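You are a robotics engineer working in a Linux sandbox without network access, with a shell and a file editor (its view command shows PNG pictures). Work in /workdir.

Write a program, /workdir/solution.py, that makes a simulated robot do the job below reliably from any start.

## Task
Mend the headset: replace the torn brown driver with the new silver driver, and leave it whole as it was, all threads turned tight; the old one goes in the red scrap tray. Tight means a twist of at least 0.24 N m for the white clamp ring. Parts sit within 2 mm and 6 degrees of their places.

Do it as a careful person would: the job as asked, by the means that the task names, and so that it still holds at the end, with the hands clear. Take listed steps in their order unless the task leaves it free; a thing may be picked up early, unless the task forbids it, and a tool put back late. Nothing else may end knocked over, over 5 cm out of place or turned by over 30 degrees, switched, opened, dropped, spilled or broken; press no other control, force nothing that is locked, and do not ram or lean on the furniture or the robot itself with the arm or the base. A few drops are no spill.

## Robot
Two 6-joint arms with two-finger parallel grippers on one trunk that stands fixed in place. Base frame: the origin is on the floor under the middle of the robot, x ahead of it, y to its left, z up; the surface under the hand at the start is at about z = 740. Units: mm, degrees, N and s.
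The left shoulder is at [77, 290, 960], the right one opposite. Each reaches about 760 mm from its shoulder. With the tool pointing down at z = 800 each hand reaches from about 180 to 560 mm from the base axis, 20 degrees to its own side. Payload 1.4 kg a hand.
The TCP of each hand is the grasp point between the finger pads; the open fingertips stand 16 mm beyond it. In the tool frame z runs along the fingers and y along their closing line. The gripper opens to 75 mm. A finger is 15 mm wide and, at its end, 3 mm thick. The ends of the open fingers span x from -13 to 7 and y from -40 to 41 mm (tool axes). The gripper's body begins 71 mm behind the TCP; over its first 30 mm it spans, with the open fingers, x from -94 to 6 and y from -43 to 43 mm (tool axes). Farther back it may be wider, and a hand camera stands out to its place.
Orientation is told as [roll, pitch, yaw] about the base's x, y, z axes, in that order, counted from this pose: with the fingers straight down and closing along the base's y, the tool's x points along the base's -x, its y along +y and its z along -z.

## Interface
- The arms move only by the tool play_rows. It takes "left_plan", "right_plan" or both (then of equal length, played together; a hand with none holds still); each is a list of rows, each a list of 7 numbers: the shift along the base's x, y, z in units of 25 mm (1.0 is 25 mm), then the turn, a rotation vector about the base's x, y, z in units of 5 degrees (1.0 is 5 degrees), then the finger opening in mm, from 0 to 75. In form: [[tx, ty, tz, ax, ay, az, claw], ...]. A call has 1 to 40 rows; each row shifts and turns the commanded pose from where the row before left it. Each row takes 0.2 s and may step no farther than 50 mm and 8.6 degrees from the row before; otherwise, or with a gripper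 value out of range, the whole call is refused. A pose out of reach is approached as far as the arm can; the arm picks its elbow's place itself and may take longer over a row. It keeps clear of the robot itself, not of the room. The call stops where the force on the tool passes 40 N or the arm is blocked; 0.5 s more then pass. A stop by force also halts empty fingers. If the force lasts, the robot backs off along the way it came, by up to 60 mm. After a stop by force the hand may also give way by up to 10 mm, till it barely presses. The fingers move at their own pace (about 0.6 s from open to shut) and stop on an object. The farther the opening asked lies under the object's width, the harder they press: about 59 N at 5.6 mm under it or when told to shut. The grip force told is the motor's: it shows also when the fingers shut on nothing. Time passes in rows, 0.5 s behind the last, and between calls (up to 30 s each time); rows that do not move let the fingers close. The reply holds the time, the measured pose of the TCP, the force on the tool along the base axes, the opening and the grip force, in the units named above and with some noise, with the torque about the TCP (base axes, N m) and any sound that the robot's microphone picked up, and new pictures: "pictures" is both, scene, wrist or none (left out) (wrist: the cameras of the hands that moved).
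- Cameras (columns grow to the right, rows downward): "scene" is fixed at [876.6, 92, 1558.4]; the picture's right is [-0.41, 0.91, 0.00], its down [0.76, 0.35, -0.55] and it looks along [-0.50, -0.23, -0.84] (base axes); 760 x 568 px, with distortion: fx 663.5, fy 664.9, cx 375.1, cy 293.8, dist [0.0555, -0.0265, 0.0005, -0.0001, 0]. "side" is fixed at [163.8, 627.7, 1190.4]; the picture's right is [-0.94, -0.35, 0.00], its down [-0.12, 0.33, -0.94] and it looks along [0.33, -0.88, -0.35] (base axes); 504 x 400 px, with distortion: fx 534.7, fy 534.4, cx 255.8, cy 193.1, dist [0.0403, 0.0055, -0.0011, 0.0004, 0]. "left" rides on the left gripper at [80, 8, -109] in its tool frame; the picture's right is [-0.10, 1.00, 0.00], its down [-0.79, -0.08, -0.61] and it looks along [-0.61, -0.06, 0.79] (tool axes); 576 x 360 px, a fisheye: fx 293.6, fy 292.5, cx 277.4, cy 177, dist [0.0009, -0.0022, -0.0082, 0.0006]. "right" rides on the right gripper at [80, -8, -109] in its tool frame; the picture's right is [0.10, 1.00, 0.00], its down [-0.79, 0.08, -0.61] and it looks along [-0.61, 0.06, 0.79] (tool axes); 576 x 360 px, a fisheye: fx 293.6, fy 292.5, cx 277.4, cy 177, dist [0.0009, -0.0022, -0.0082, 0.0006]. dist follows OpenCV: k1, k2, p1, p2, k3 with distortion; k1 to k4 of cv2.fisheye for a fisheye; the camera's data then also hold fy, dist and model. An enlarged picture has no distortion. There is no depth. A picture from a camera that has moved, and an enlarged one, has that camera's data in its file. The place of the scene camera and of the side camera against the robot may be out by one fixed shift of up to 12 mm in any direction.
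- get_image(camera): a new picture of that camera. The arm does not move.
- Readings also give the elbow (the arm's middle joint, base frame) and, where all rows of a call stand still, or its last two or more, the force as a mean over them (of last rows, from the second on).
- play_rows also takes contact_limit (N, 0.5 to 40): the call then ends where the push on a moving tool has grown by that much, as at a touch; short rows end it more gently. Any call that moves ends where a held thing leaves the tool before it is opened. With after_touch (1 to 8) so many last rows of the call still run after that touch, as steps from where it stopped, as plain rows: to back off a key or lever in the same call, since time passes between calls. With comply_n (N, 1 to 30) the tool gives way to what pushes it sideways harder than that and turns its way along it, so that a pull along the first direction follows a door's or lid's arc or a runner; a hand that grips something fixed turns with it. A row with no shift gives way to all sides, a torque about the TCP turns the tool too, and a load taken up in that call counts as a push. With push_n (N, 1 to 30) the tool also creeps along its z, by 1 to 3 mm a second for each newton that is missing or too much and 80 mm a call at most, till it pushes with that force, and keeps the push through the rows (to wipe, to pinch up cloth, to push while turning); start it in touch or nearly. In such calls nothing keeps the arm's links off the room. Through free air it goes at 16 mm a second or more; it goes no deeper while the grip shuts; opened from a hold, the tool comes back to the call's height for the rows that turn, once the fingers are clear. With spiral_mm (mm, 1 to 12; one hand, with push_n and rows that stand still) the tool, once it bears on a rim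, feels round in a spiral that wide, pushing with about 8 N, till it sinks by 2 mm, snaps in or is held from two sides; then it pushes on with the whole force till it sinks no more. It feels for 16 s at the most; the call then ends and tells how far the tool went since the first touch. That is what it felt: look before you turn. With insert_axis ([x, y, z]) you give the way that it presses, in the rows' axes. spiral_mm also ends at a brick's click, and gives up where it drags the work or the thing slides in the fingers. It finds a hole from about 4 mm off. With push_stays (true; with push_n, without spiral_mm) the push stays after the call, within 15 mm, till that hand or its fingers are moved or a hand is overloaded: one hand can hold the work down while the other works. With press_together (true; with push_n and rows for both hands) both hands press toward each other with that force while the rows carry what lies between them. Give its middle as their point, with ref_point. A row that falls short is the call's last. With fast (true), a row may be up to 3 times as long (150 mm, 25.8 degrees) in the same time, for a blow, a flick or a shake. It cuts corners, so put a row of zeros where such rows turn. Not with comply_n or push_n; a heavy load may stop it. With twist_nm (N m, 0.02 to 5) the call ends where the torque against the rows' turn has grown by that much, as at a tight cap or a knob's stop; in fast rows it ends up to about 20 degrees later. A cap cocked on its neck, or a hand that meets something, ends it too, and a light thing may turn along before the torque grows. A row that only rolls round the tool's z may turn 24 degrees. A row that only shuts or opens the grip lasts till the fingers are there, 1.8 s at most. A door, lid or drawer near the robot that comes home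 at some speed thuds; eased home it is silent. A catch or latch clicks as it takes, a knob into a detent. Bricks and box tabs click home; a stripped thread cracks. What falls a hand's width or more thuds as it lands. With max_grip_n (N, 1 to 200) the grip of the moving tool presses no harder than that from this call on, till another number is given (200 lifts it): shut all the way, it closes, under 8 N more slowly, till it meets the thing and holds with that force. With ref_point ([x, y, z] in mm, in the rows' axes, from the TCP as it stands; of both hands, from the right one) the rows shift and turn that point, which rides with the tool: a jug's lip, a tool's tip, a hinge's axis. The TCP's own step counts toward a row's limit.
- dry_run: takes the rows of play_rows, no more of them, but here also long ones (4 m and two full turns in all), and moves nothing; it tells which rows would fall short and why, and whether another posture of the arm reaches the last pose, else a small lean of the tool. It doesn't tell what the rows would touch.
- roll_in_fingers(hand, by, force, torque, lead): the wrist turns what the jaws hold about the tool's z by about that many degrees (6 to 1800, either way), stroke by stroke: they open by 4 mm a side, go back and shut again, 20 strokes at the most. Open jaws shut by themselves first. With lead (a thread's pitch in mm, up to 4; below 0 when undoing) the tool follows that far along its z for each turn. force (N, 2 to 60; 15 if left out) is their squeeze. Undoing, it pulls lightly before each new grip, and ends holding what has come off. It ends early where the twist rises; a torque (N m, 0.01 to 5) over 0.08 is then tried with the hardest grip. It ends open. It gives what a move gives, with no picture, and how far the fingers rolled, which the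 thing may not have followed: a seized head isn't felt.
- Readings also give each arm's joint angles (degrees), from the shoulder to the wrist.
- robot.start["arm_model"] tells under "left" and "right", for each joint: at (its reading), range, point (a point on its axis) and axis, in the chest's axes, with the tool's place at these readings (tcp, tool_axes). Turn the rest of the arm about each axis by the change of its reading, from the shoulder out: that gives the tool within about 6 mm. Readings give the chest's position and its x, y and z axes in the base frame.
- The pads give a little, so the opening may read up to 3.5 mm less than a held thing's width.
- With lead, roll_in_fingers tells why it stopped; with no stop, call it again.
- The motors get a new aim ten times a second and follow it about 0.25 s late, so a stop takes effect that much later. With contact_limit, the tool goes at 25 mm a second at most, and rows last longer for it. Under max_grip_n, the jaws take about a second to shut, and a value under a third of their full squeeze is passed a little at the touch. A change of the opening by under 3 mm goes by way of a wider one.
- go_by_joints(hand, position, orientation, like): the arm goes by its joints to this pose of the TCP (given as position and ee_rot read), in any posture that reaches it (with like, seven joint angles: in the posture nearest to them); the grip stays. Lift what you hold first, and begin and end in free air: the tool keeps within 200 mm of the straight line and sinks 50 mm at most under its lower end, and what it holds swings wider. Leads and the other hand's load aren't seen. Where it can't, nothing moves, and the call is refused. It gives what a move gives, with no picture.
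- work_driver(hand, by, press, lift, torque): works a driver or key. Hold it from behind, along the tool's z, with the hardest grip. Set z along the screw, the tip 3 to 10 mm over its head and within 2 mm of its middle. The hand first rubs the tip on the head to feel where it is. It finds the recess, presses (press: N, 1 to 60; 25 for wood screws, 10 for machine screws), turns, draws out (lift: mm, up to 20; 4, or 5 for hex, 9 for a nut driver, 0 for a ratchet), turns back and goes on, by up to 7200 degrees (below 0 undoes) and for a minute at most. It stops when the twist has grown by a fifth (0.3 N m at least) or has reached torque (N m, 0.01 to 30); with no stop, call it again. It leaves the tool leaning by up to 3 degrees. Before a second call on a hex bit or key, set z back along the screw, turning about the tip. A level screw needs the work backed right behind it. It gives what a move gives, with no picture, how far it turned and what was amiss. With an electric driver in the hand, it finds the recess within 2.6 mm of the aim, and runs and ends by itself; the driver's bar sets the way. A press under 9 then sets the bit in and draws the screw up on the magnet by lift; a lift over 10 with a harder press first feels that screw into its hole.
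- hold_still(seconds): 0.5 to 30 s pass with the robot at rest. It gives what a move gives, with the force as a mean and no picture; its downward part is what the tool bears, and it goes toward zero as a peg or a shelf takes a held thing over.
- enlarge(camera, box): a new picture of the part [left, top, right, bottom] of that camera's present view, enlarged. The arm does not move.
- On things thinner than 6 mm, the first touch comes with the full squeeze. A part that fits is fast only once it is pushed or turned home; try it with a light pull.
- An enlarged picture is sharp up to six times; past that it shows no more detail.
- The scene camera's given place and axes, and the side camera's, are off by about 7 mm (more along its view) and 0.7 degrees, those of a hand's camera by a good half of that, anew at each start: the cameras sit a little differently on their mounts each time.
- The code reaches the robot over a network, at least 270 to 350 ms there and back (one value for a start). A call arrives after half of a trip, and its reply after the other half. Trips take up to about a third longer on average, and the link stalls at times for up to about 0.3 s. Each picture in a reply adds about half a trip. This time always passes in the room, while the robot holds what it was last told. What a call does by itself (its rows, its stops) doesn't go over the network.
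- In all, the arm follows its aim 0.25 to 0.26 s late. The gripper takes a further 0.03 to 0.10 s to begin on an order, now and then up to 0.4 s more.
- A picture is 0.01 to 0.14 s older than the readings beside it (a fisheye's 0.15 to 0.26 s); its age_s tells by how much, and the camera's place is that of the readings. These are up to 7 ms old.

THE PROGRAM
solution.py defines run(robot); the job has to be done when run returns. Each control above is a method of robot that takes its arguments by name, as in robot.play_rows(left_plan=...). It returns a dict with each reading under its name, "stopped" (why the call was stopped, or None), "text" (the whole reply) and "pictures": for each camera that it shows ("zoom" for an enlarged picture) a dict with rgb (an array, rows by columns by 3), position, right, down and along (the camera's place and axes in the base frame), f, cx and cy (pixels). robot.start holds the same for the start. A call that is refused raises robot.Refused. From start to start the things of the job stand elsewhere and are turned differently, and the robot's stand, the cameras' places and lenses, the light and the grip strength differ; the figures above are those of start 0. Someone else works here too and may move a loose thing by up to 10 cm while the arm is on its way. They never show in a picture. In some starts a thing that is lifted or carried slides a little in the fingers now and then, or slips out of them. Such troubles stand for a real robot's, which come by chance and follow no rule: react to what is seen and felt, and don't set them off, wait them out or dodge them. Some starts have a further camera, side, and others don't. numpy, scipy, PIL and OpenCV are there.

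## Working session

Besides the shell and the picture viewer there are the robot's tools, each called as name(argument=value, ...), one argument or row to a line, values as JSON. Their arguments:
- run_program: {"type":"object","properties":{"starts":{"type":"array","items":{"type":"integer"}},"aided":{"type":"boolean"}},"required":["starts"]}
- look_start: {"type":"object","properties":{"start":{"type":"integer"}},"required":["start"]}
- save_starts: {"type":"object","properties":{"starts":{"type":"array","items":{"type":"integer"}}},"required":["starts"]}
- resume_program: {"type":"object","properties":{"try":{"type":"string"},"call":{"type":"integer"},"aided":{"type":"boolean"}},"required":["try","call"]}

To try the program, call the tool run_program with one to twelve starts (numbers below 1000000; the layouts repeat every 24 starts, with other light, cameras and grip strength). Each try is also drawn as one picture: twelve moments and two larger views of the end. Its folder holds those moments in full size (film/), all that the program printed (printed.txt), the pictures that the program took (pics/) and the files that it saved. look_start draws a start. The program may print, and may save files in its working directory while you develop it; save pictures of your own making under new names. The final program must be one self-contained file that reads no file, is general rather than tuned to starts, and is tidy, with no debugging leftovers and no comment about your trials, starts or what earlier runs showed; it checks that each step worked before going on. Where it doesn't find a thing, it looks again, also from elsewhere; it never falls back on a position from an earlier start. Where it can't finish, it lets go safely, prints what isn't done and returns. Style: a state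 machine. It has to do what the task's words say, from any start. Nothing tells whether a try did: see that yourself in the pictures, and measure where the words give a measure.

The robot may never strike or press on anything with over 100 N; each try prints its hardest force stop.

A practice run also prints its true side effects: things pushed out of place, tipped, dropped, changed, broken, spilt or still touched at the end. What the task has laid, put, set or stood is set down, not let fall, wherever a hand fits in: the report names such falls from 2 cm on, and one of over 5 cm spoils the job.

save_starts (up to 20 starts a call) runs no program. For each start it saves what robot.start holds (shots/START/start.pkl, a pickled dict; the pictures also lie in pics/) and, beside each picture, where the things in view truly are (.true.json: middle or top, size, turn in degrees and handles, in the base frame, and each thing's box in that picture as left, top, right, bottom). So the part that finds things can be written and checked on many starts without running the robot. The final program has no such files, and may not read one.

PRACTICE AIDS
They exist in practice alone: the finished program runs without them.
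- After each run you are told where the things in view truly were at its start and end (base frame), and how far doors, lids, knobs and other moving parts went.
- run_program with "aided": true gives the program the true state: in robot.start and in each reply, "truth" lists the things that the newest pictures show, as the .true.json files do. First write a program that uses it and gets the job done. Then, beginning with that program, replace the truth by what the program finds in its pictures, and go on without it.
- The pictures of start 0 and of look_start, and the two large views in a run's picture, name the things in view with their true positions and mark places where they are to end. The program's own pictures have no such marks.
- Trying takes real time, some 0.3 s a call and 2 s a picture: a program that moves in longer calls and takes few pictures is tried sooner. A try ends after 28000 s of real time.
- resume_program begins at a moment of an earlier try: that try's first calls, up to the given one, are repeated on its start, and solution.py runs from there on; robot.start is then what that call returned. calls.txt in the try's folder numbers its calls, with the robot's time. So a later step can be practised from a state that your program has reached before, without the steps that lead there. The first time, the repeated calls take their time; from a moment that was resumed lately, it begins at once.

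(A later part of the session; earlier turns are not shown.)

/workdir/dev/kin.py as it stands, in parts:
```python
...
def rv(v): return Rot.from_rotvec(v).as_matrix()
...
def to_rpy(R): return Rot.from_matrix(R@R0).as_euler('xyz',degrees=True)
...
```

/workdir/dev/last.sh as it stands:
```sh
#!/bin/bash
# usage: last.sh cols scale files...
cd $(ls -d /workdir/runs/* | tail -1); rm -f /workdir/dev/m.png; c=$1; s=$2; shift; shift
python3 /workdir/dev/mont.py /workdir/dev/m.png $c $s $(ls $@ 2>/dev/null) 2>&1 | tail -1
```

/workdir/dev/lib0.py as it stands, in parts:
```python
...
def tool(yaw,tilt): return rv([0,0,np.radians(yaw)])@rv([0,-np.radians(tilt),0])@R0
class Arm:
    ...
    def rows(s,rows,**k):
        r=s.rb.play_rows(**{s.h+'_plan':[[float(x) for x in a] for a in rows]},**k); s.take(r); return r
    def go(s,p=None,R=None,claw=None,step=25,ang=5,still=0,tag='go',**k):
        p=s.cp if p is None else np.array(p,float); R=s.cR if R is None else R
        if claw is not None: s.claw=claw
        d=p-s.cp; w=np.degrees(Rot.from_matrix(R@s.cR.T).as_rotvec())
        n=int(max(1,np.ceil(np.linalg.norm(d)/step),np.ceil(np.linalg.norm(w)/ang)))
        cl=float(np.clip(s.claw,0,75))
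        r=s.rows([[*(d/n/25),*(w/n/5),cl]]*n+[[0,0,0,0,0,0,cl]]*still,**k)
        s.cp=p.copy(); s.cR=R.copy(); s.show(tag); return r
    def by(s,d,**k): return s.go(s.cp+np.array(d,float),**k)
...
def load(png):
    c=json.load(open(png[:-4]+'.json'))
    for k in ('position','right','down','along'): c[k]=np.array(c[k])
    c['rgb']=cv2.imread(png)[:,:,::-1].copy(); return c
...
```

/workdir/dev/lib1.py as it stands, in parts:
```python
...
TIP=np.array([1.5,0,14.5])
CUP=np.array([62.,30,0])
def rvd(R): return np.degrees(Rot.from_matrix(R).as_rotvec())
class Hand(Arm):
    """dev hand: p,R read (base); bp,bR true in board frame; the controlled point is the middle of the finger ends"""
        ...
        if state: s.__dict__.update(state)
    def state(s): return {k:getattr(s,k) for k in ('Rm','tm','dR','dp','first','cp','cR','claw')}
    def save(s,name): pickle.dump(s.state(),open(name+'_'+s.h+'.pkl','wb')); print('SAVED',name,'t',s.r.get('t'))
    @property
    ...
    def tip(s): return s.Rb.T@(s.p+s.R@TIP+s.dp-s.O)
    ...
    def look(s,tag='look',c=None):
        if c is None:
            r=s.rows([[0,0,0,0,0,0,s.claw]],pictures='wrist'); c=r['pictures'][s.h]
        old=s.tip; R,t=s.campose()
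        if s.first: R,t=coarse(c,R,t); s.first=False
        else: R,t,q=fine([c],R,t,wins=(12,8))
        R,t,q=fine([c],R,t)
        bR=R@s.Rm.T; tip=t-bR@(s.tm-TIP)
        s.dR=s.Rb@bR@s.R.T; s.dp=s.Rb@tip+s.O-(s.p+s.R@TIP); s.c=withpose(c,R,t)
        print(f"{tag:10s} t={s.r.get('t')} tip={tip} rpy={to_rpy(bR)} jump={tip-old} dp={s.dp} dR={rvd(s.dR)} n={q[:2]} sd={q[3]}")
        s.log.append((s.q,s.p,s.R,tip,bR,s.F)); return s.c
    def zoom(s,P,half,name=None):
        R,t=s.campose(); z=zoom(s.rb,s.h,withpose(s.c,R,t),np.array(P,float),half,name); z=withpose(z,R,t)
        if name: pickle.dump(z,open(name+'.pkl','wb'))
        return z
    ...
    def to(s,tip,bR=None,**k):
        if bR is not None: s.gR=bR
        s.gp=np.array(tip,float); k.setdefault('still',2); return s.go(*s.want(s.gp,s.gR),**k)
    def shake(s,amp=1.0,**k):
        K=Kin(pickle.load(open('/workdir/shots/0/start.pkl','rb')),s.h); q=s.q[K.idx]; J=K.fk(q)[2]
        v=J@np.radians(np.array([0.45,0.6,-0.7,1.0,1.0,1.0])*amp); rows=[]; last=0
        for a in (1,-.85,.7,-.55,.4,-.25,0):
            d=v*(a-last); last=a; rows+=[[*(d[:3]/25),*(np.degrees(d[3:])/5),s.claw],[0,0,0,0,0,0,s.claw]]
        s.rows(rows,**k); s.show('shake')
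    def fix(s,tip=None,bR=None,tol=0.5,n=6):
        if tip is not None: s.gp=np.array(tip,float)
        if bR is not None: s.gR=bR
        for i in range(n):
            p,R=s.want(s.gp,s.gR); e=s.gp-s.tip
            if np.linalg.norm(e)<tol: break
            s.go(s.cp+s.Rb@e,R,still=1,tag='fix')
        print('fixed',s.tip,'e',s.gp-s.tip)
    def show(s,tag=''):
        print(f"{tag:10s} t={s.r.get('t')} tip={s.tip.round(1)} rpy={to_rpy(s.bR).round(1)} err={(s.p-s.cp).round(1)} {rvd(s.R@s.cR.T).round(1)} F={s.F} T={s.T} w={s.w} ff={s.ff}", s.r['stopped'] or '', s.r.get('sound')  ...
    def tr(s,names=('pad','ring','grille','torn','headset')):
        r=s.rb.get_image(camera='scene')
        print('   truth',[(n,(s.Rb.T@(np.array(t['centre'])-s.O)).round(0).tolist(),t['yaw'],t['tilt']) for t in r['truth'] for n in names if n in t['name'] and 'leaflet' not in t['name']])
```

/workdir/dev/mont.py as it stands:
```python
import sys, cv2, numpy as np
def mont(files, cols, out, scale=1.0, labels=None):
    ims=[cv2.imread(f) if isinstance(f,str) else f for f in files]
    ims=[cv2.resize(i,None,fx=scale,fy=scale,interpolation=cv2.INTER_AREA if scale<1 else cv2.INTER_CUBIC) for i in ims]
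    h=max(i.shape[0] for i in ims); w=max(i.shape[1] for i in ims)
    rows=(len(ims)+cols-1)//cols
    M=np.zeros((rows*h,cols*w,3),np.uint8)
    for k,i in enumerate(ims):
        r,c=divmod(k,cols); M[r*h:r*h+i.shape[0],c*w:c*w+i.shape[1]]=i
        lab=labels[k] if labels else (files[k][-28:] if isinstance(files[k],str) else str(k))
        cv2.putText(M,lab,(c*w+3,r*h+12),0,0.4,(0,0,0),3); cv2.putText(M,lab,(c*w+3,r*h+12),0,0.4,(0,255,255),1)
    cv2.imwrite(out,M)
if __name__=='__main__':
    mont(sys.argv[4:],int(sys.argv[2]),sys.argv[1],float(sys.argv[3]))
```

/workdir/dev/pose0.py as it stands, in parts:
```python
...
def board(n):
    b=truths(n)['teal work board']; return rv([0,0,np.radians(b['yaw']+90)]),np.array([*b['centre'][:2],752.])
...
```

run_program(
  starts=[0],
  aided=true,
)

```text
start 0: the program ran to its end; ended at 114 s after 71 calls; force stops 0; side effects: hs pad is still touched; picture: runs/007_start0/film.png
truly, at the start (base frame, mm): new silver driver middle [424.0, -84.0, 760.0], turned -74.0 degrees; copper grille middle [497.0, 95.0, 789.0], turned -90.0 degrees; white clamp ring middle [497.0, 95.0, 787.0], turned -90.0 degrees; grey ear pad middle [497.0, 95.0, 793.0], turned -90.0 degrees; torn brown driver middle [497.0, 95.0, 783.0], turned -90.0 degrees; scrap top [395.0, -215.0, 756.0], turned -90.0 degrees; one-ear headset middle [437.0, 97.0, 768.0], turned -90.0 degrees; red scrap tray middle [395.0, -215.0, 763.0], turned -90.0 degrees; teal work board middle [435.0, 65.0, 756.0], turned -90.0 degrees
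truly, at the end (base frame, mm): new silver driver middle [424.0, -84.0, 760.0], turned -74.0 degrees; copper grille middle [498.0, 94.0, 789.0], turned -91.0 degrees; white clamp ring middle [498.0, 94.0, 787.0], turned -92.0 degrees; grey ear pad middle [495.0, 96.0, 805.0], turned -89.0 degrees; torn brown driver middle [498.0, 94.0, 783.0], turned -91.0 degrees; scrap top [395.0, -215.0, 756.0], turned -90.0 degrees; one-ear headset middle [439.0, 97.0, 768.0], turned -91.0 degrees; teal work board middle [435.0, 65.0, 756.0], turned -90.0 degrees; red scrap tray middle [395.0, -215.0, 763.0], turned -90.0 degrees; headset leaflet middle [783.0, -31.0, 873.0], turned -80.0 degrees
set', [4.0, 32.0, 16.0], -91.0, 0)]
go         t=102.7 tip=[78.4 64.6 50. ] rpy=[ -0.5 -12.2 -24.6] err=[-1.6 -2.  15.4] [-0.5 -0.1  0.3] F=[-1.4 -0.6 -1.4] T=[-0.05 -0.08  0.05] w=18.2 ff=59.2  
look       t=103.7 tip=[78.41 64.68 50.09] rpy=[ -0.51 -12.23 -24.58] jump=[-0.04 -0.05 -0.04] dp=[ 0.24 -3.54 -0.07] dR=[-1.55 -1.74 -0.72] n=(238, 207) sd=[0.16 0.13 0.08]
   truth [('grille', [64.0, 29.0, 37.0], -91.0, 0), ('ring', [64.0, 29.0, 35.0], -92.0, 0), ('pad', [62.0, 30.0, 47.0], -89.0, 1), ('torn', [64.0, 29.0, 31.0], -91.0, 0), ('headset', [4.0, 32.0, 16.0], -91.0, 0)]
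go         t=106.6 tip=[77.  65.6 53. ] rpy=[ -0.5 -11.7 -24.7] err=[-2.9 -1.  14.4] [-0.3  0.4  0.2] F=[-1.5  0.2 -0.5] T=[-0.03 -0.08  0.03] w=18.2 ff=59.2  
look       t=107.6 tip=[76.92 65.58 52.99] rpy=[ -0.52 -11.71 -24.71] jump=[-0.08 -0.05 -0.1 ] dp=[ 0.16 -3.59 -0.16] dR=[-1.55 -1.72 -0.75] n=(252, 229) sd=[0.17 0.13 0.08]
   truth [('grille', [63.0, 29.0, 37.0], -91.0, 0), ('ring', [63.0, 29.0, 35.0], -92.0, 0), ('pad', [61.0, 31.0, 49.0], -89.0, 2), ('torn', [63.0, 29.0, 31.0], -91.0, 0), ('headset', [4.0, 32.0, 16.0], -91.0, 0)]
go         t=110.6 tip=[76.2 65.8 56.1] rpy=[ -0.5 -11.3 -24.7] err=[-3.5 -0.8 13.6] [-0.2  0.8  0.2] F=[-1.7  0.2 -1.1] T=[-0.05 -0.01 -0.02] w=18.2 ff=59.1  
look       t=111.7 tip=[76.06 66.14 56.02] rpy=[ -0.54 -11.33 -24.7 ] jump=[-0.26  0.31 -0.16] dp=[-0.1  -3.28 -0.32] dR=[-1.59 -1.73 -0.73] n=(251, 228) sd=[0.17 0.13 0.08]
   truth [('grille', [63.0, 29.0, 37.0], -91.0, 0), ('ring', [63.0, 29.0, 35.0], -92.0, 0), ('pad', [60.0, 31.0, 53.0], -89.0, 2), ('torn', [63.0, 29.0, 31.0], -91.0, 0), ('headset', [4.0, 32.0, 16.0], -91.0, 0)]
t: 110.6
left_position: [510.3, 134.7, 822.8]
left_ee_rot: [0.2, -9.1, -24.1]
left_force: [-1.7, 0.2, -1.1]
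left_mean force: [-2.98, 0.93, -1.37]
left_wrist_torque: [-0.05, -0.01, -0.02]
left_gripper_width: 18.2
left_finger_force: 59.1
left_joint angles: [20.4, 55.1, 0.0, 58.7, 57.1, 89.6, -3.7]
left_elbow: [280.9, 216.1, 1110.8]
right_position: [310.1, -120.4, 1002.1]
right_ee_rot: [0.7, -0.1, 0.3]
right_force: [-0.1, 0.1, 0.1]
right_mean force: [-0.64, -0.13, -0.2]
right_wrist_torque: [-0.04, 0.0, 0.01]
right_gripper_width: 75.0
right_finger_force: 0.0
right_joint angles: [31.2, 15.9, 0.0, 81.4, 82.2, 89.5, 30.9]
right_elbow: [137.7, -253.4, 1215.0]
left joints allow a turn about the tool's z of: [110.0, -120.0]
chest position: [-0.1, 0.1, 960.0]
chest axes: [[1.0, 0.0, 0.0], [0.0, 1.0, 0.0], [0.0, 0.0, 1.0]]
```

```bash
cd /workdir/runs/007*; head -c 9000 printed.txt; /workdir/dev/last.sh 3 0.8 a.png b.png c.png
```

```text
look       t=0.0 tip=[-133.88   61.51  205.98] rpy=[-2.75 -2.05 -0.92] jump=[ -0.68 -11.17  -5.12] dp=[ -0.68 -11.17  -5.12] dR=[-2.27 -2.02 -0.66] n=(588, 443) sd=[0.25 0.21 0.18]
go         t=4.0 tip=[-48.1 239.2  73.3] rpy=[  0.1 -12.3   0.3] err=[ 1.8 -0.8  3.2] [ 0.1 -0.3  0.3] F=[ 0.1 -0.8  0.6] T=[ 0.03  0.03 -0.02] w=74.9 ff=0.0  
calib left [ 0.56 -0.1   0.43] [-0.24 -3.68  3.99] (196, 145)
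look       t=7.4 tip=[-46.   249.55  80.64] rpy=[  1.41 -12.94   0.08] jump=[ 2.27 10.19  7.58] dp=[ 1.59 -0.97  2.46] dR=[-0.95 -2.65 -0.72] n=(382, 328) sd=[0.11 0.13 0.1 ]
shake      t=12.3 tip=[-49.2 249.5  77.3] rpy=[  1.4 -12.5  -0.2] err=[-1.5 -0.7 -0.3] [0.1 0.1 0.1] F=[-0.7 -0.7  0.3] T=[0.01 0.01 0.01] w=74.9 ff=0.1  
look       t=13.3 tip=[-49.15 249.34  76.81] rpy=[  1.25 -12.6   -0.17] jump=[ 0.05 -0.2  -0.52] dp=[ 1.64 -1.18  1.94] dR=[-1.13 -2.7  -0.7 ] n=(382, 332) sd=[0.1  0.13 0.1 ]
go         t=16.2 tip=[-46.5 243.3  20.2] rpy=[  0.4 -12.6  -0.1] err=[3.3 3.2 5.2] [ 0.4 -0.6 -0. ] F=[0.3 0.4 1. ] T=[ 0.03  0.01 -0.01] w=44.6 ff=0.1  
look       t=17.2 tip=[-46.05 245.39  20.23] rpy=[  0.67 -12.59   0.11] jump=[0.6  2.06 0.02] dp=[2.24 0.88 1.96] dR=[-0.9  -2.7  -0.37] n=(330, 283) sd=[0.06 0.1  0.07]
shake      t=22.0 tip=[-49.9 241.9  14. ] rpy=[  0.2 -11.8   0.2] err=[-0.5 -0.2 -1. ] [-0.1  0.2 -0.1] F=[ 0.4  0.3 -0.2] T=[-0.03 -0.02 -0.01] w=44.6 ff=0.0  
look       t=23.0 tip=[-49.95 240.39  13.71] rpy=[ -0.02 -11.79   0.02] jump=[ 0.   -1.47 -0.3 ] dp=[ 2.24 -0.59  1.66] dR=[-1.09 -2.7  -0.59] n=(331, 287) sd=[0.05 0.09 0.06]
fix        t=25.4 tip=[-48.4 240.6  13.4] rpy=[ -0.  -12.2   0.1] err=[1.  0.4 2.4] [-0.  -0.2  0.1] F=[ 0.  -0.4  1.1] T=[-0.01  0.02  0.02] w=44.6 ff=0.0  
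fix        t=26.7 tip=[-48.7 240.3  11.6] rpy=[ -0.  -12.4   0. ] err=[2.2 0.7 4. ] [-0.  -0.4  0. ] F=[ 0.5 -1.4  0.3] T=[-0.01  0.03  0.03] w=44.6 ff=0.1  
fix        t=27.9 tip=[-49.9 239.8  10.2] rpy=[ -0.  -12.4  -0.1] err=[2.3 0.5 4.2] [-0.  -0.4 -0.1] F=[ 0.7 -0.1  0.8] T=[-0.02  0.03 -0.03] w=44.6 ff=0.0  
fixed [-49.89 239.79  10.22] e [-0.11  0.21 -0.22]
look       t=28.8 tip=[-50.05 240.39  10.43] rpy=[  0.01 -12.34   0.02] jump=[-0.05  0.59  0.2 ] dp=[2.19 0.   1.87] dR=[-1.06 -2.64 -0.49] n=(318, 272) sd=[0.05 0.09 0.06]
go         t=32.5 tip=[-50.  241.    2.2] rpy=[  0.  -12.3   0.1] err=[ 2.2  1.1 21. ] [-0.  -0.4  0. ] F=[2.  0.6 2.1] T=[-0.02  0.02  0.02] w=44.6 ff=0.1 stopped in row 8 (left hand): the force on the tool changed by as much as was asked; the commanded pose now lies on the row's line, as far along as the tool got 
t: 32.5
left_position: [381.8, 305.7, 766.9]
left_ee_rot: [1.1, -9.7, 0.4]
left_force: [2.0, 0.6, 2.1]
left_wrist_torque: [-0.02, 0.02, 0.02]
left_gripper_width: 44.6
left_finger_force: 0.1
left_joint angles: [-0.5, 29.0, 0.0, 120.3, 21.0, 91.1, 0.0]
left_elbow: [208.3, 302.1, 1191.9]
right_position: [310.1, -120.4, 1002.1]
right_ee_rot: [0.7, -0.1, 0.3]
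right_force: [-0.2, 0.2, 0.5]
right_wrist_torque: [-0.01, 0.03, 0.0]
right_gripper_width: 75.0
right_finger_force: 0.0
right_joint angles: [31.2, 15.9, 0.0, 81.4, 82.2, 89.5, 30.9]
right_elbow: [137.7, -253.4, 1215.0]
left joints allow a turn about the tool's z of: [120.0, -120.0]
chest position: [-0.1, 0.1, 960.0]
chest axes: [[1.0, 0.0, 0.0], [0.0, 1.0, 0.0], [0.0, 0.0, 1.0]]
stopped in row 8 (left hand): the force on the tool changed by as much as was asked; the commanded pose now lies on the row's line, as far along as the tool got ['stopped', 'text', 't', 'left_position', 'left_ee_rot', 'left_force', 'left_wrist_torque', 'left_gripper_width', 'left_finger_force', 'left_joint angles', 'left_elbow', 'right_position', 'right_ee_rot', 'right_force', 'right_wrist_torque', 'right_gripper_width', 'right_finger_force', 'right_joint angles', 'right_elbow', "left joints allow a turn about the tool's z of", 'chest position', 'chest axes', 'stopped in row 8 (left hand)', 'truth', 'pictures']
look       t=33.5 tip=[-49.96 240.36   2.16] rpy=[  0.   -12.35   0.02] jump=[ 0.09 -0.63 -0.17] dp=[ 2.28 -0.63  1.7 ] dR=[-1.07 -2.65 -0.59] n=(315, 260) sd=[0.05 0.09 0.06]
go         t=35.9 tip=[-50.  240.4   2.2] rpy=[  0.  -12.3   0. ] err=[ 2.2  1.1 21.1] [-0.  -0.4  0. ] F=[ 1.6 -0.1  0.4] T=[ 0.    0.   -0.01] w=44.6 ff=0.1  
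go         t=37.5 tip=[-50.1 240.3   2.1] rpy=[  0.  -12.3   0. ] err=[ 2.1  1.  24. ] [-0.  -0.4  0. ] F=[2.6 0.  3.1] T=[-0.04  0.06 -0.02] w=44.6 ff=0.1  
look       t=38.5 tip=[-50.   240.33   2.13] rpy=[  0.02 -12.38   0.03] jump=[0.06 0.07 0.07] dp=[ 2.34 -0.55  1.78] dR=[-1.05 -2.69 -0.57] n=(315, 256) sd=[0.05 0.09 0.06]
go         t=41.0 tip=[-50.  239.9   2. ] rpy=[  0.  -12.4  -0.1] err=[ 2.1  0.6 26.9] [-0.  -0.4 -0.1] F=[-2.2  0.4  5.3] T=[-0.1  -0.05 -0.04] w=44.6 ff=0.1  
look       t=42.0 tip=[-50.   240.3    2.13] rpy=[  0.03 -12.43   0.05] jump=[-0.    0.38  0.09] dp=[ 2.33 -0.18  1.87] dR=[-1.04 -2.73 -0.46] n=(318, 259) sd=[0.05 0.09 0.06]
go         t=44.6 tip=[-57.2 240.8  30.7] rpy=[  0.  -11.3   0.1] err=[-4.8  1.1 15.5] [-0.   0.7  0. ] F=[ 0.   0.4 -1.5] T=[ 0.   -0.04  0.  ] w=44.6 ff=0.1  
look       t=45.6 tip=[-57.48 240.37  30.51] rpy=[ -0.07 -11.28   0.01] jump=[-0.42 -0.44 -0.3 ] dp=[ 1.91 -0.62  1.57] dR=[-1.14 -2.59 -0.59] n=(339, 297) sd=[0.07 0.1  0.07]
go         t=49.1 tip=[-21.2 150.6 121. ] rpy=[ -0.4 -12.   -0.2] err=[-1.2  0.7 21. ] [-0.4  0.  -0.2] F=[-3.   2.2 -1. ] T=[-0.06 -0.05 -0.06] w=40.1 ff=0.1  
go         t=51.6 tip=[ 78.3  67.4 105. ] rpy=[  0.4 -12.5 -24.2] err=[ 0.1  2.9 25. ] [ 0.2 -0.7  0.9] F=[-6.2  1.9 -0.8] T=[ 0.   -0.01  0.04] w=40.1 ff=0.0  
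look       t=52.6 tip=[ 77.6   66.7  104.11] rpy=[ -0.1  -11.96 -23.78] jump=[-0.86 -0.58 -1.01] dp=[ 1.05 -1.2   0.56] dR=[-1.32 -1.78 -0.28] n=(287, 247) sd=[0.23 0.15 0.1 ]
shake      t=57.2 tip=[ 77.1  64.  101.6] rpy=[ -0.4 -11.6 -24.5] err=[-0.2  0.1 22.6] [ 0.  -0.3  0.1] F=[ 0.8 -0.1  0.4] T=[ 0.03  0.02 -0.02] w=40.1 ff=0.0  
look       t=58.2 tip=[ 76.92  63.07 101.17] rpy=[ -0.47 -11.58 -24.67] jump=[-0.05 -0.89 -0.44] dp=[ 1.   -2.09  0.12] dR=[-1.41 -1.75 -0.47] n=(294, 260) sd=[0.22 0.15 0.1 ]
go         t=60.5 tip=[77.2 63.3 85. ] rpy=[ -0.4 -12.  -24.8] err=[-0.8 -1.  23. ] [-0.3  0.2  0.2] F=[ 2.2 -1.5 -0.1] T=[0.   0.07 0.04] w=40.1 ff=0.0  
look       t=61.5 tip=[76.8  63.27 84.92] rpy=[ -0.45 -12.03 -24.83] jump=[-0.43 -0.17 -0.06] dp=[ 0.58 -2.26  0.06] dR=[-1.51 -1.76 -0.56] n=(275, 246) sd=[0.21 0.15 0.09]
fix        t=63.6 tip=[79.3 62.8 69.2] rpy=[ -0.4 -12.7 -24.8] err=[ 0.3 -2.5 30.2] [-0.6 -0.5  0.1] F=[ 0.1 -0.2  1.4] T=[0.01 0.05 0.02] w=40.1 ff=0.1  
fix        t=64.9 tip=[78.1 64.  60.6] rpy=[ -0.4 -12.6 -24.7] err=[ 0.3 -2.9 28.8] [-0.6 -0.4  0.2] F=[-1.7  0.6  1.2] T=[-0.03  0.02  0.02] w=40.1 ff=0.1  
fix        t=66.1 tip=[78.2 64.3 60.6] rpy=[ -0.4 -12.6 -24.7] err=[ 0.4 -3.  27.5] [-0.6 -0.4  0.2] F=[-0.8  0.   0.3] T=[-0.03  0.   -0.02] w=40.1 ff=0.1  
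fix        t=67.3 tip=[78.  64.7 60.7] rpy=[ -0.4 -12.5 -24.7] err=[ 0.3 -2.7 26.2] [-0.5 -0.3  0.2] F=[0.4 0.  0.5] T=[-0.01  0.01  0.01] w=40.1 ff=0.1  
fix        t=68.5 tip=[78.  64.6 60.5] rpy=[ -0.4 -12.5 -24.7] err=[ 0.3 -2.5 24.7] [-0.5 -0.3  0.2] F=[-0.6 -0.3  0.1] T=[-0.03  0.06  0.03] w=40.1 ff=0.1  
fix        t=69.7 tip=[77.8 64.8 60.6] rpy=[ -0.4 -12.4 -24.7] err=[ 0.1 -2.2 23.3] [-0.5 -0.3  0.2] F=[-1.2  0.1 -0.4] T=[ 0.   -0.02  0.03] w=40.1 ff=0.0  
fixed [77.81 64.76 60.63] e [ 0.25 -0.32  1.37]
look       t=70.8 tip=[77.42 63.59 60.78] rpy=[ -0.38 -12.53 -24.9 ] jump=[-0.38 -1.16  0.16] dp=[ 0.2  -3.43  0.22] dR=[-1.58 -1.85 -0.73] n=(252, 226) sd=[0.17 0.13 0.08]
go         t=73.7 tip=[77.1 63.4 65.5] rpy=[ -0.4 -12.2 -24.9] err=[-1.  -0.9 21.5] [-0.4 -0.1  0. ] F=[-3.3  1.9 -0.4] T=[0. 0. 0.] w=40.1 ff=0.0  
look       t=74.7 tip=[77.1  63.82 65.6 ] rpy=[ -0.39 -12.17 -24.88] jump=[-0.06  0.39  0.02] dp=[ 0.14 -3.04  0.24] dR=[-1.56 -1.78 -0.71] n=(255, 231) sd=[0.19 0.14 0.08]
fix        t=76.5 tip=[79.6 63.1 52.5] rpy=[ -0.4 -12.9 -24.9] err=[ 0.4 -2.1 30.1] [-0.7 -0.6  0.1] F=[-0.9 -0.5  0.6] T=[-0.03  0.08 -0.01] w=40.1 ff=0.1  
fix        t=77.8 tip=[78.  63.9 43.7] rpy=[ -0.4 -12.7 -24.9] err=[ 0.4 -2.7 29.8] [-0.6 -0.5  0.1] F=[-0.3 -1.7  1.5] T=[0.   0.08 0.01] w=40.1 ff=0.0  
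fix        t=79.0 tip=[77.9 64.  43.6] rpy=[ -0.4 -12.7 -24.9] err=[ 0.3 -3.2 29.4] [-0.6 -0.5  0.1] F=[ 0.1 -0.3  0.6] T=[0.01 0.05 0.04] w=40.1 ff=0.0  
fix        t=80.2 tip=[76.9 64.8 41.9] rpy=[ -0.4 -12.5 -24.9] err=[-0.9 -2.9 27.3] [-0.5 -0.3  0.1] F=[ 0.8 -1.5  1.1] T=[0.01 0.04 0.02] w=40.1 ff=0.2  
fix        t=81.4 tip=[77.1 64.7 41.8] rpy=[ -0.4 -12.5 -24.9] err=[-1.9 -2.6 25.1] [-0.5 -0.3  0.1] F=[-3.4  1.1  0.1] T=[-0.05 -0.03  0.01] w=40.1 ff=0.4  
fix        t=82.7 tip=[78.  64.5 43.3] rpy=[ -0.4 -12.5 -24.9] err=[-2.  -2.6 24.4] [-0.5 -0.3  0.1] F=[-4.8  1.6 -1.1] T=[-0.05 -0.03  0.04] w=40.1 ff=0.0  
fixed [77.97 64.48 43.3 ] e [ 0.09 -0.05  0.7 ]
look       t=83.7 tip=[78.01 64.27 43.49] rpy=[ -0.41 -12.46 -24.92] jump=[ 0.0
```

View /workdir/dev/m.png

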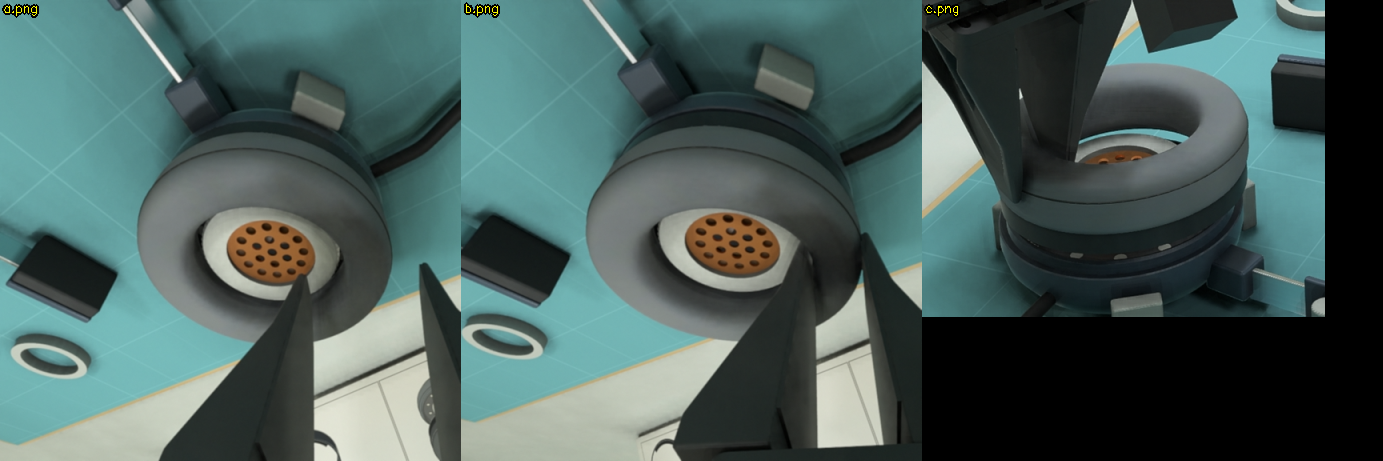

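```bash
cd /workdir/runs/007*; tail -c +9000 printed.txt | head -16 | cut -c1-200; tail -3 calls.txt; ls *.pkl; grep -n "" calls.txt | sed -n '48,56p'
```

```text
04 -0.21  0.09] dp=[ 0.18 -3.25  0.33] dR=[-1.57 -1.76 -0.76] n=(238, 211) sd=[0.15 0.13 0.07]
go         t=86.8 tip=[80.1 63.7 46.2] rpy=[ -0.5 -13.  -24.5] err=[ 0.  -3.1 27.2] [-0.8 -0.7  0.4] F=[-2.1  0.2  0.9] T=[-0.04 -0.02  0.06] w=18.2 ff=59.7  
look       t=87.8 tip=[80.26 63.5  46.26] rpy=[ -0.49 -13.01 -24.4 ] jump=[ 0.14 -0.2   0.16] dp=[ 0.32 -3.45  0.49] dR=[-1.56 -1.83 -0.64] n=(237, 214) sd=[0.15 0.12 0.07]
   truth [('grille', [64.0, 28.0, 37.0], -91.0, 0), ('ring', [64.0, 28.0, 35.0], -92.0, 0), ('pad', [64.0, 29.0, 42.0], -89.0, 1), ('torn', [64.0, 28.0, 31.0], -91.0, 0), ('headset', [4.0, 32.0, 16.0]
SAVED grip t 87.8
go         t=91.3 tip=[80.  64.  46.3] rpy=[ -0.5 -12.9 -24.5] err=[-0.2 -2.6 23.1] [-0.8 -0.6  0.3] F=[-2.2  0.2  0.5] T=[-0.02 -0.03  0.03] w=18.2 ff=58.6  
look       t=92.3 tip=[80.   63.94 46.03] rpy=[ -0.49 -12.87 -24.58] jump=[-0.04 -0.07 -0.23] dp=[ 0.29 -3.52  0.26] dR=[-1.55 -1.79 -0.72] n=(231, 214) sd=[0.16 0.13 0.07]
   truth [('grille', [64.0, 28.0, 37.0], -91.0, 0), ('ring', [64.0, 28.0, 35.0], -92.0, 0), ('pad', [64.0, 29.0, 42.0], -89.0, 1), ('torn', [64.0, 28.0, 31.0], -91.0, 0), ('headset', [4.0, 32.0, 16.0]
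go         t=94.9 tip=[79.9 63.8 46.6] rpy=[ -0.5 -12.8 -24.6] err=[-0.3 -2.8 19.7] [-0.8 -0.5  0.3] F=[-3.   1.2 -1.7] T=[-0.01 -0.05  0.07] w=18.2 ff=58.9  
look       t=96.0 tip=[79.91 64.01 46.74] rpy=[ -0.51 -12.76 -24.58] jump=[0.03 0.26 0.11] dp=[ 0.32 -3.26  0.37] dR=[-1.56 -1.77 -0.72] n=(236, 210) sd=[0.16 0.14 0.07]
   truth [('grille', [64.0, 29.0, 37.0], -91.0, 0), ('ring', [64.0, 29.0, 35.0], -92.0, 0), ('pad', [64.0, 29.0, 43.0], -89.0, 1), ('torn', [64.0, 29.0, 31.0], -91.0, 0), ('headset', [4.0, 32.0, 16.0]
go         t=98.6 tip=[79.3 64.5 49.1] rpy=[ -0.5 -12.6 -24.6] err=[-0.9 -2.3 18.1] [-0.7 -0.3  0.3] F=[-1.5  0.9 -1.3] T=[-0.01 -0.07  0.02] w=18.2 ff=58.9  
look       t=99.6 tip=[79.22 64.3  48.74] rpy=[ -0.51 -12.52 -24.6 ] jump=[-0.04 -0.23 -0.4 ] dp=[ 0.28 -3.49 -0.03] dR=[-1.55 -1.74 -0.74] n=(236, 213) sd=[0.17 0.14 0.08]
   truth [('grille', [64.0, 29.0, 37.0], -91.0, 0), ('ring', [64.0, 29.0, 35.0], -92.0, 0), ('pad', [63.0, 29.0, 45.0], -89.0, 1), ('torn', [64.0, 29.0, 31.0], -91.0, 0), ('headset', [4.0, 32.0, 16.0]
go         t=102.7 tip=[78.4 64.6 50. ] rpy=[ -0.5 -12.2 -24.6] err=[-1.6 -2.  15.4] [-0.5 -0.1  0.3] F=[-1.4 -0.6 -1.4] T=[-0.05 -0.08  0.05] w=18.2 ff=59.2  
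look       t=103.7 tip=[78.41 64.68 50.09] rpy=[ -0.51 -12.23 -24.58] jump=[-0.04 -0.05 -0.04] dp=[ 0.24 -3.54 -0.07] dR=[-1.55 -1.74 -0.72] n=(238, 207) sd=[0.16 0.13 0.08]
69 111.7 s play_rows
70 112.8 s get_image
71 113.3 s enlarge
a.pkl
b.pkl
grip_left.pkl
48:48 83.7 s play_rows
49:49 86.8 s play_rows
50:50 87.8 s play_rows
51:51 89.0 s enlarge
52:52 89.5 s get_image
53:53 91.3 s play_rows
54:54 92.3 s play_rows
55:55 93.2 s get_image
56:56 94.9 s play_rows
```

```bash
cd /workdir; python3 - <<'E'
s=open('dev/lib0.py').read()
s=s.replace("s.cp=p.copy(); s.cR=R.copy(); s.show(tag); return r","""if r['stopped'] and np.linalg.norm(d)>1e-6:
            f=np.clip((s.p-s.cp)@d/(d@d),-1,1); p=s.cp+f*d; R=rv(np.radians(w)*max(f,0))@s.cR
        s.cp=p.copy(); s.cR=R.copy()
        if tag or r['stopped']: s.show(tag)
        return r""")
open('dev/lib0.py','w').write(s)
s=open('dev/lib1.py').read()
s=s.replace("""print(f"{tag:10s} t={s.r.get('t')} tip={tip} rpy={to_rpy(bR)} jump={tip-old} dp={s.dp} dR={rvd(s.dR)} n={q[:2]} sd={q[3]}")""","""print(f"{tag} tip={tip.round(1)} rpy={to_rpy(bR).round(1)} dp={s.dp.round(1)} n={q[1]}")""")
s=s.replace("""print(f"{tag:10s} t={s.r.get('t')} tip={s.tip.round(1)} rpy={to_rpy(s.bR).round(1)} err={(s.p-s.cp).round(1)} {rvd(s.R@s.cR.T).round(1)} F={s.F} T={s.T} w={s.w} ff={s.ff}", s.r['stopped'] or '', s.r.get('sound') or '')""",
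"""print(f"{tag} t={s.r.get('t')} tip={s.tip.round(1)} yaw={to_rpy(s.bR)[2]:.1f} err={(s.p-s.cp).round(1)} {rvd(s.R@s.cR.T)[2]:.1f} F={s.F} T={s.T} w={s.w} ff={s.ff}", s.r['stopped'] or '', *[(k,v) for k,v in s.r.items() if not k.startswith(('left','right','chest','stopped','text','truth','pictures')) and k!='t'])""")
s=s.replace("still=1,tag='fix')","still=1,tag='')").replace("print('fixed',s.tip,'e',s.gp-s.tip)","print('fixed',i,'e',s.gp-s.tip)")
s=s.replace("s.rows(rows,**k); s.show('shake')","s.rows(rows,**k); s.cp=s.p.copy(); s.cR=s.R.copy(); s.show('shake')")
s=s.replace("('Rm','tm','dR','dp','first','cp','cR','claw')","('Rm','tm','dR','dp','first','cp','cR','claw','gR','gp','log')")
s=s.replace("print('SAVED',name,'t',s.r.get('t'))","print('SAVED',name,'t',s.r.get('t'),'call',getattr(s.rb,'n',None))")
s=s.replace("""print('   truth',[(n,(s.Rb.T@(np.array(t['centre'])-s.O)).round(0).tolist(),t['yaw'],t['tilt']) for t in r['truth'] for n in names if n in t['name'] and 'leaflet' not in t['name']])""",
"""print('   truth',*[f"{n}{(s.Rb.T@(np.array(t['centre'])-s.O)).round(0).astype(int)} {t['yaw']:.0f}/{t['tilt']}" for t in r['truth'] for n in names if n in t['name'] and 'leaflet' not in t['name']])""")
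s+='''
class Count:
    def __init__(s,robot,n=0): s._r=robot; s.n=n; s.start=robot.start
    def __getattr__(s,k):
        f=getattr(s._r,k)
        def g(**a): s.n+=1; return f(**a)
        return g
def resume(robot,n,path,start=0,hand='left'):
    rb=Count(robot,n); Rb,O=board(start)
    if hand+'_position' not in rb.start: rb.start=rb.play_rows(**{hand+'_plan':[[0,0,0,0,0,0,pickle.load(open(path,'rb'))['claw']]]})
    return rb,Hand(rb,hand,Rb,O,pickle.load(open(path,'rb'))),pickle.load(open(f'/workdir/shots/{start}/start.pkl','rb'))['pictures']
'''
open('dev/lib1.py','w').write(s)
E
cat > solution.py <<'E'
import sys; sys.path.insert(0,'/workdir/dev')
from lib1 import *
def run(robot):
    rb,L,S=resume(robot,69,'/workdir/runs/007_start0/grip_left.pkl'); L.cp=L.p.copy(); L.cR=L.R.copy()
    L.by([0,0,50],still=2); L.shake(); L.look()
    L.zoom(L.tip+[-15,-35,-5],140,'a')
    L.to([-50,290,100],tool(0,12)); L.look(); L.to([-50,290,35]); L.look(); L.tr()
    L.by([0,0,-30],contact_limit=3,step=2); L.look(); L.tr()
    L.go(claw=36,still=3); L.by([0,0,70],still=1); L.tr()
    L.to(CUP+[-30,14,110],tool(-25,12),claw=75); L.look(); L.zoom(CUP+[0,0,30],70,'b')
    L.to(CUP+[0,0,55]); L.shake(); L.look(); L.zoom(CUP+[0,0,30],110,'c')
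    zoom(rb,'side',S['side'],L.O+CUP+[0,0,30],34,'d')
    L.to(CUP+[0,0,33]); L.look(); L.fix(); L.look(); L.save('ring')
E
```

```text
(no output)
```

resume_program(
  try="007_start0",
  call=69,
  aided=true,
)

```text
start 0: the program ran to its end; ended at 159 s after 29 calls; force stops 0; side effects: hs frame is still touched; picture: runs/008_start0/film.png
truly, at the start (base frame, mm): new silver driver middle [424.0, -84.0, 760.0], turned -74.0 degrees; copper grille middle [497.0, 95.0, 789.0], turned -90.0 degrees; white clamp ring middle [497.0, 95.0, 787.0], turned -90.0 degrees; grey ear pad middle [497.0, 95.0, 793.0], turned -90.0 degrees; torn brown driver middle [497.0, 95.0, 783.0], turned -90.0 degrees; scrap top [395.0, -215.0, 756.0], turned -90.0 degrees; one-ear headset middle [437.0, 97.0, 768.0], turned -90.0 degrees; red scrap tray middle [395.0, -215.0, 763.0], turned -90.0 degrees; teal work board middle [435.0, 65.0, 756.0], turned -90.0 degrees
truly, at the end (base frame, mm): new silver driver middle [424.0, -84.0, 760.0], turned -74.0 degrees; copper grille middle [499.0, 96.0, 789.0], turned -90.0 degrees; white clamp ring middle [499.0, 96.0, 787.0], turned -93.0 degrees; grey ear pad middle [390.0, 317.0, 767.0], turned -64.0 degrees; torn brown driver middle [499.0, 96.0, 783.0], turned -90.0 degrees; scrap top [395.0, -215.0, 756.0], turned -90.0 degrees; one-ear headset middle [439.0, 98.0, 768.0], turned -90.0 degrees; teal work board middle [435.0, 65.0, 756.0], turned -90.0 degrees; red scrap tray middle [395.0, -215.0, 763.0], turned -90.0 degrees; headset leaflet middle [783.0, -31.0, 873.0], turned -80.0 degrees
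.6 err=[-0.6 -0.4 -5.5] -0.1 F=[-0.9  0.  -1.3] T=[ 0.   -0.03 -0.01] w=18.0 ff=59.4 
shake t=114.6 tip=[ 77.3  68.2 108.6] yaw=-25.0 err=[0. 0. 0.] 0.0 F=[-2.   0.6 -0.7] T=[0.02 0.02 0.02] w=18.0 ff=58.8 
look tip=[ 77.3  68.  108. ] rpy=[  0.2 -11.  -25. ] dp=[ 0.2 -3.7 -0.3] n=232
go t=120.5 tip=[-47.2 288.1 105.6] yaw=0.2 err=[ 2.7 -2.   5.6] 0.2 F=[3.4 0.3 0.1] T=[0.02 0.09 0.01] w=18.0 ff=59.4 
look tip=[-46.1 291.7 107.8] rpy=[  1.1 -13.3  -0. ] dp=[ 1.4 -0.1  1.9] n=243
go t=124.3 tip=[-44.5 289.8  46.8] yaw=-0.0 err=[ 5.1 -0.3 11.8] 0.0 F=[0.2 0.3 1.2] T=[0.02 0.07 0.02] w=18.0 ff=59.3 
look tip=[-43.7 290.4  47. ] rpy=[  0.7 -13.3   0. ] dp=[2.2 0.5 2.2] n=214
   truth grille[64 31 37] -90/0 ring[64 31 35] -93/0 pad[-43 252  42] -64/1 torn[64 31 31] -90/0 headset[ 4 33 16] -90/0
go t=130.4 tip=[-45.5 290.6  20. ] yaw=0.1 err=[ 3.3 -0.1  0. ] 0.1 F=[-0.7 -0.5 -0.4] T=[ 0.04 -0.04 -0.02] w=18.0 ff=58.9 stopped in row 15 (left hand): the force on the tool changed by as much as was asked; the commanded pose now lies on the row's line, as far along as the tool got
look tip=[-45.4 290.1  19.9] rpy=[  0.6 -13.1   0.1] dp=[2.2 0.4 2.1] n=214
   truth grille[64 31 37] -90/0 ring[64 31 35] -93/0 pad[-45 252  15] -64/1 torn[64 31 31] -90/0 headset[ 4 33 16] -90/0
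go t=134.3 tip=[-45.5 289.9  19.9] yaw=0.2 err=[ 3.3 -0.6  0. ] 0.1 F=[-0.8  0.  -0.3] T=[0.06 0.   0.03] w=35.9 ff=0.1 
go t=135.9 tip=[-49.8 289.5  84.1] yaw=0.3 err=[-0.7 -0.9 -5.7] 0.2 F=[-0.1 -0.5 -0.8] T=[ 0.07 -0.03  0.02] w=35.9 ff=0.1 
   truth grille[64 31 37] -90/0 ring[64 31 35] -93/0 pad[-45 252  15] -64/0 torn[64 31 31] -90/0 headset[ 4 33 16] -90/0
go t=139.8 tip=[ 34.1  45.5 112.1] yaw=-24.8 err=[1.9 1.6 2. ] 0.2 F=[-3.9  2.7 -0.6] T=[ 0.   -0.04  0.  ] w=75.1 ff=0.0 
look tip=[ 32.9  42.8 110.5] rpy=[ -1.4 -12.6 -24.5] dp=[ 1.  -2.2  0.4] n=308
go t=144.1 tip=[62.1 30.3 57.3] yaw=-24.6 err=[0.1 0.5 2.3] 0.3 F=[-3.5  2.2 -0.6] T=[-0.03  0.04  0.  ] w=75.1 ff=0.1 
shake t=147.7 tip=[63.  29.4 54.2] yaw=-24.7 err=[0. 0. 0.] 0.0 F=[ 0.7 -1.1  0.4] T=[ 0.03  0.01 -0.01] w=75.1 ff=0.2 
look tip=[62.4 29.1 53.7] rpy=[ -0.2 -12.4 -24.9] dp=[ 0.4 -2.5 -0.1] n=236
go t=152.0 tip=[65.8 26.7 43.1] yaw=-24.9 err=[ 3.5 -3.1 10.1] 0.0 F=[ 0.6 -0.4  0.8] T=[ 0.02  0.03 -0.04] w=75.1 ff=0.0 
look tip=[66.1 27.3 43.6] rpy=[ -0.2 -13.3 -24.9] dp=[ 0.8 -2.   0.5] n=223
fixed 3 e [-0.13 -0.12 -0.27]
look tip=[61.9 29.1 33.3] rpy=[ -0.3 -13.2 -24.8] dp=[ 0.6 -3.   0.6] n=205
SAVED ring t 158.4 call 98
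```

```bash
/workdir/dev/last.sh 2 1.2 a.png b.png c.png d.png; cd /workdir/runs/008*; tail -2 calls.txt
```

```text
97 157.4 s play_rows
98 158.4 s play_rows
```

View /workdir/dev/m.png

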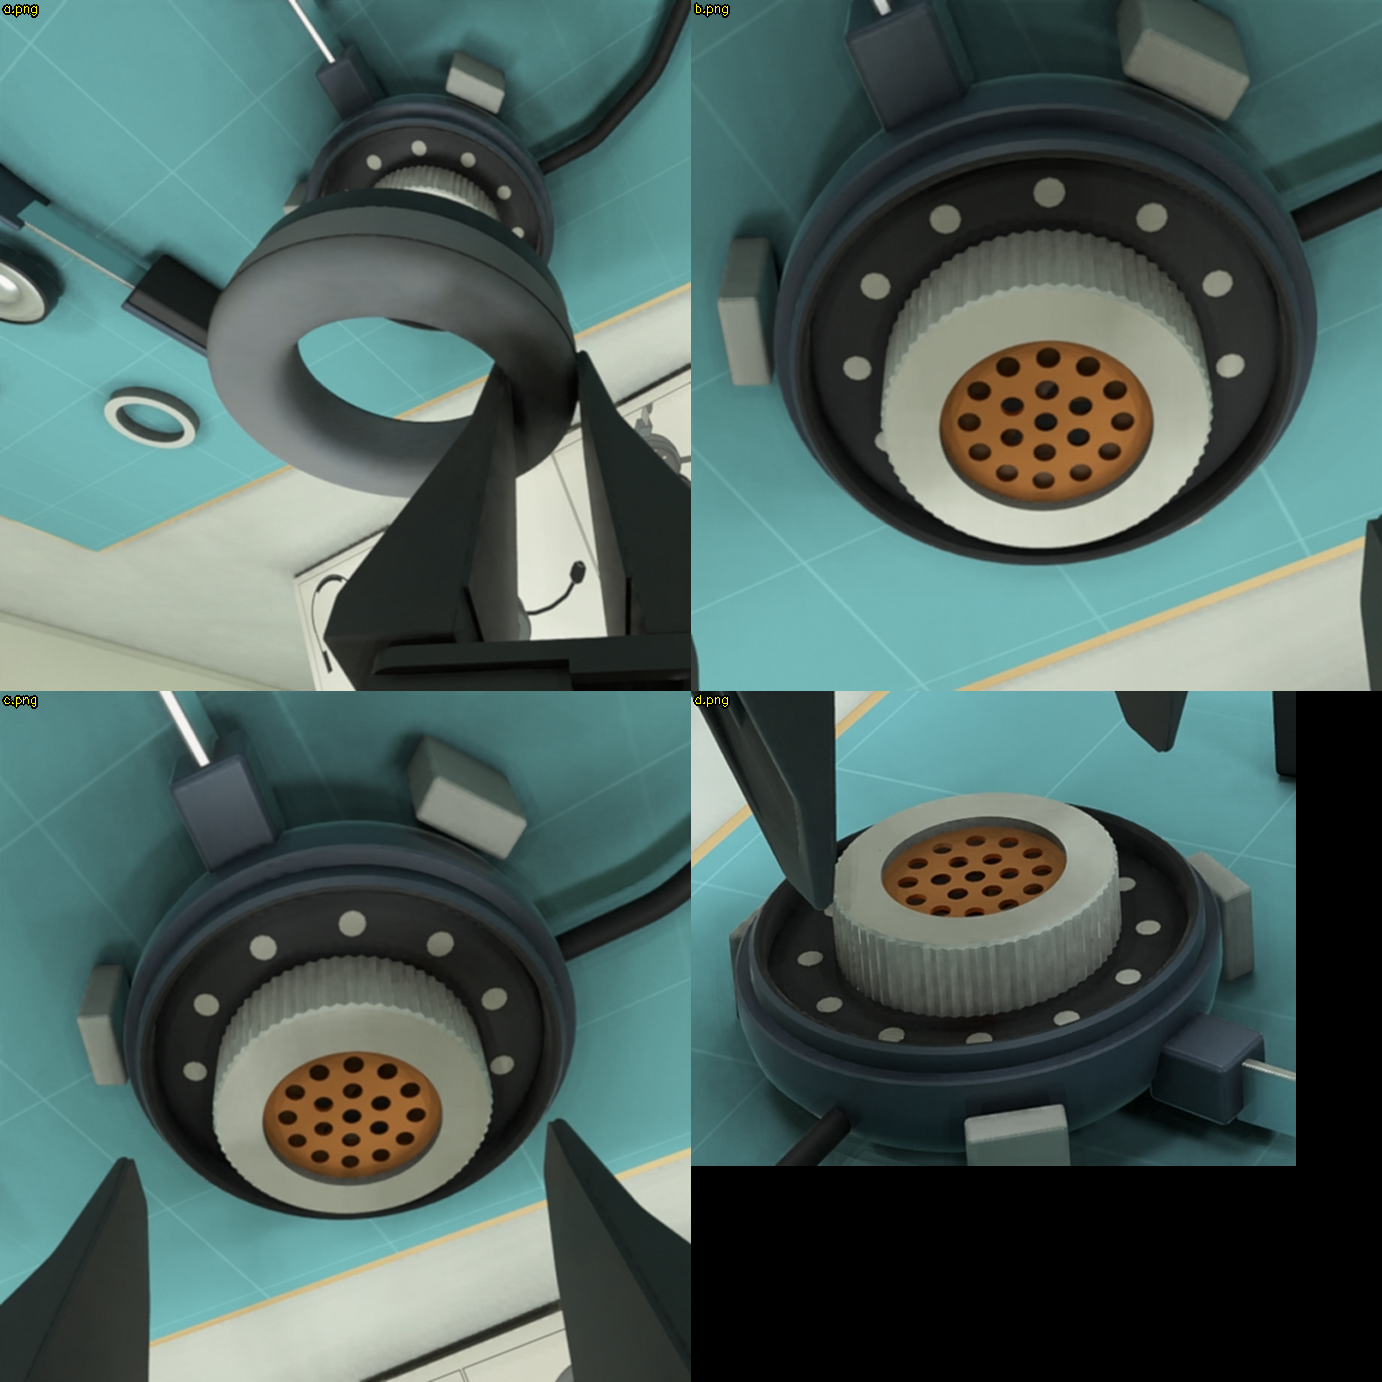

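```bash
cd /workdir; cat >> dev/lib1.py <<'E'
def turn(L,deg,dz=0,step=6,still=1,tag='turn',**k):
    """turn about the vertical through the finger ends"""
    n=int(np.ceil(abs(deg)/step)); piv=L.cp+L.cR@TIP; ax=L.dR.T@[0,0,1.]; rows=[]; p=L.cp; R=L.cR; path=[]
    for i in range(n):
        R2=rv(ax*np.radians(deg/n))@R; piv=piv+[0,0,dz/n]; p2=piv-R2@TIP
        rows.append([*((p2-p)/25),*(ax*deg/n/5),L.claw]); p,R=p2,R2; path.append((p,R))
    r=L.rows(rows+[[0,0,0,0,0,0,L.claw]]*still,**k)
    if r['stopped']: p,R=min(path,key=lambda a:np.linalg.norm(rvd(a[1]@L.R.T)))
    L.cp,L.cR=p,R
    if tag or r['stopped']: L.show(tag)
    return r
E
cat > solution.py <<'E'
import sys; sys.path.insert(0,'/workdir/dev')
from lib1 import *
def run(robot):
    rb,L,S=resume(robot,98,'/workdir/runs/008_start0/ring_left.pkl')
    C=np.array([64,31,0.]); N=('ring','headset','grille')
    L.to(C+[0,0,38],claw=64); turn(L,-60); L.shake(); L.look(); L.fix(C+[0,0,34],tool(-85,12)); L.look()
    L.go(claw=0,still=4); L.look(); L.tr(N)
    for i in range(4):
        turn(L,5,step=1,still=2); L.tr(N)
    for i in range(2):
        turn(L,50,still=2); L.look(); L.tr(N)
    for k in range(4):
        L.go(claw=64,still=2,tag=''); turn(L,-120,tag=''); L.go(claw=0,still=3,tag=''); turn(L,120,dz=0.5); L.look(); L.tr(N)
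    L.zoom(C+[0,0,30],110,'a'); L.save('un')
E
```

```text
(no output)
```

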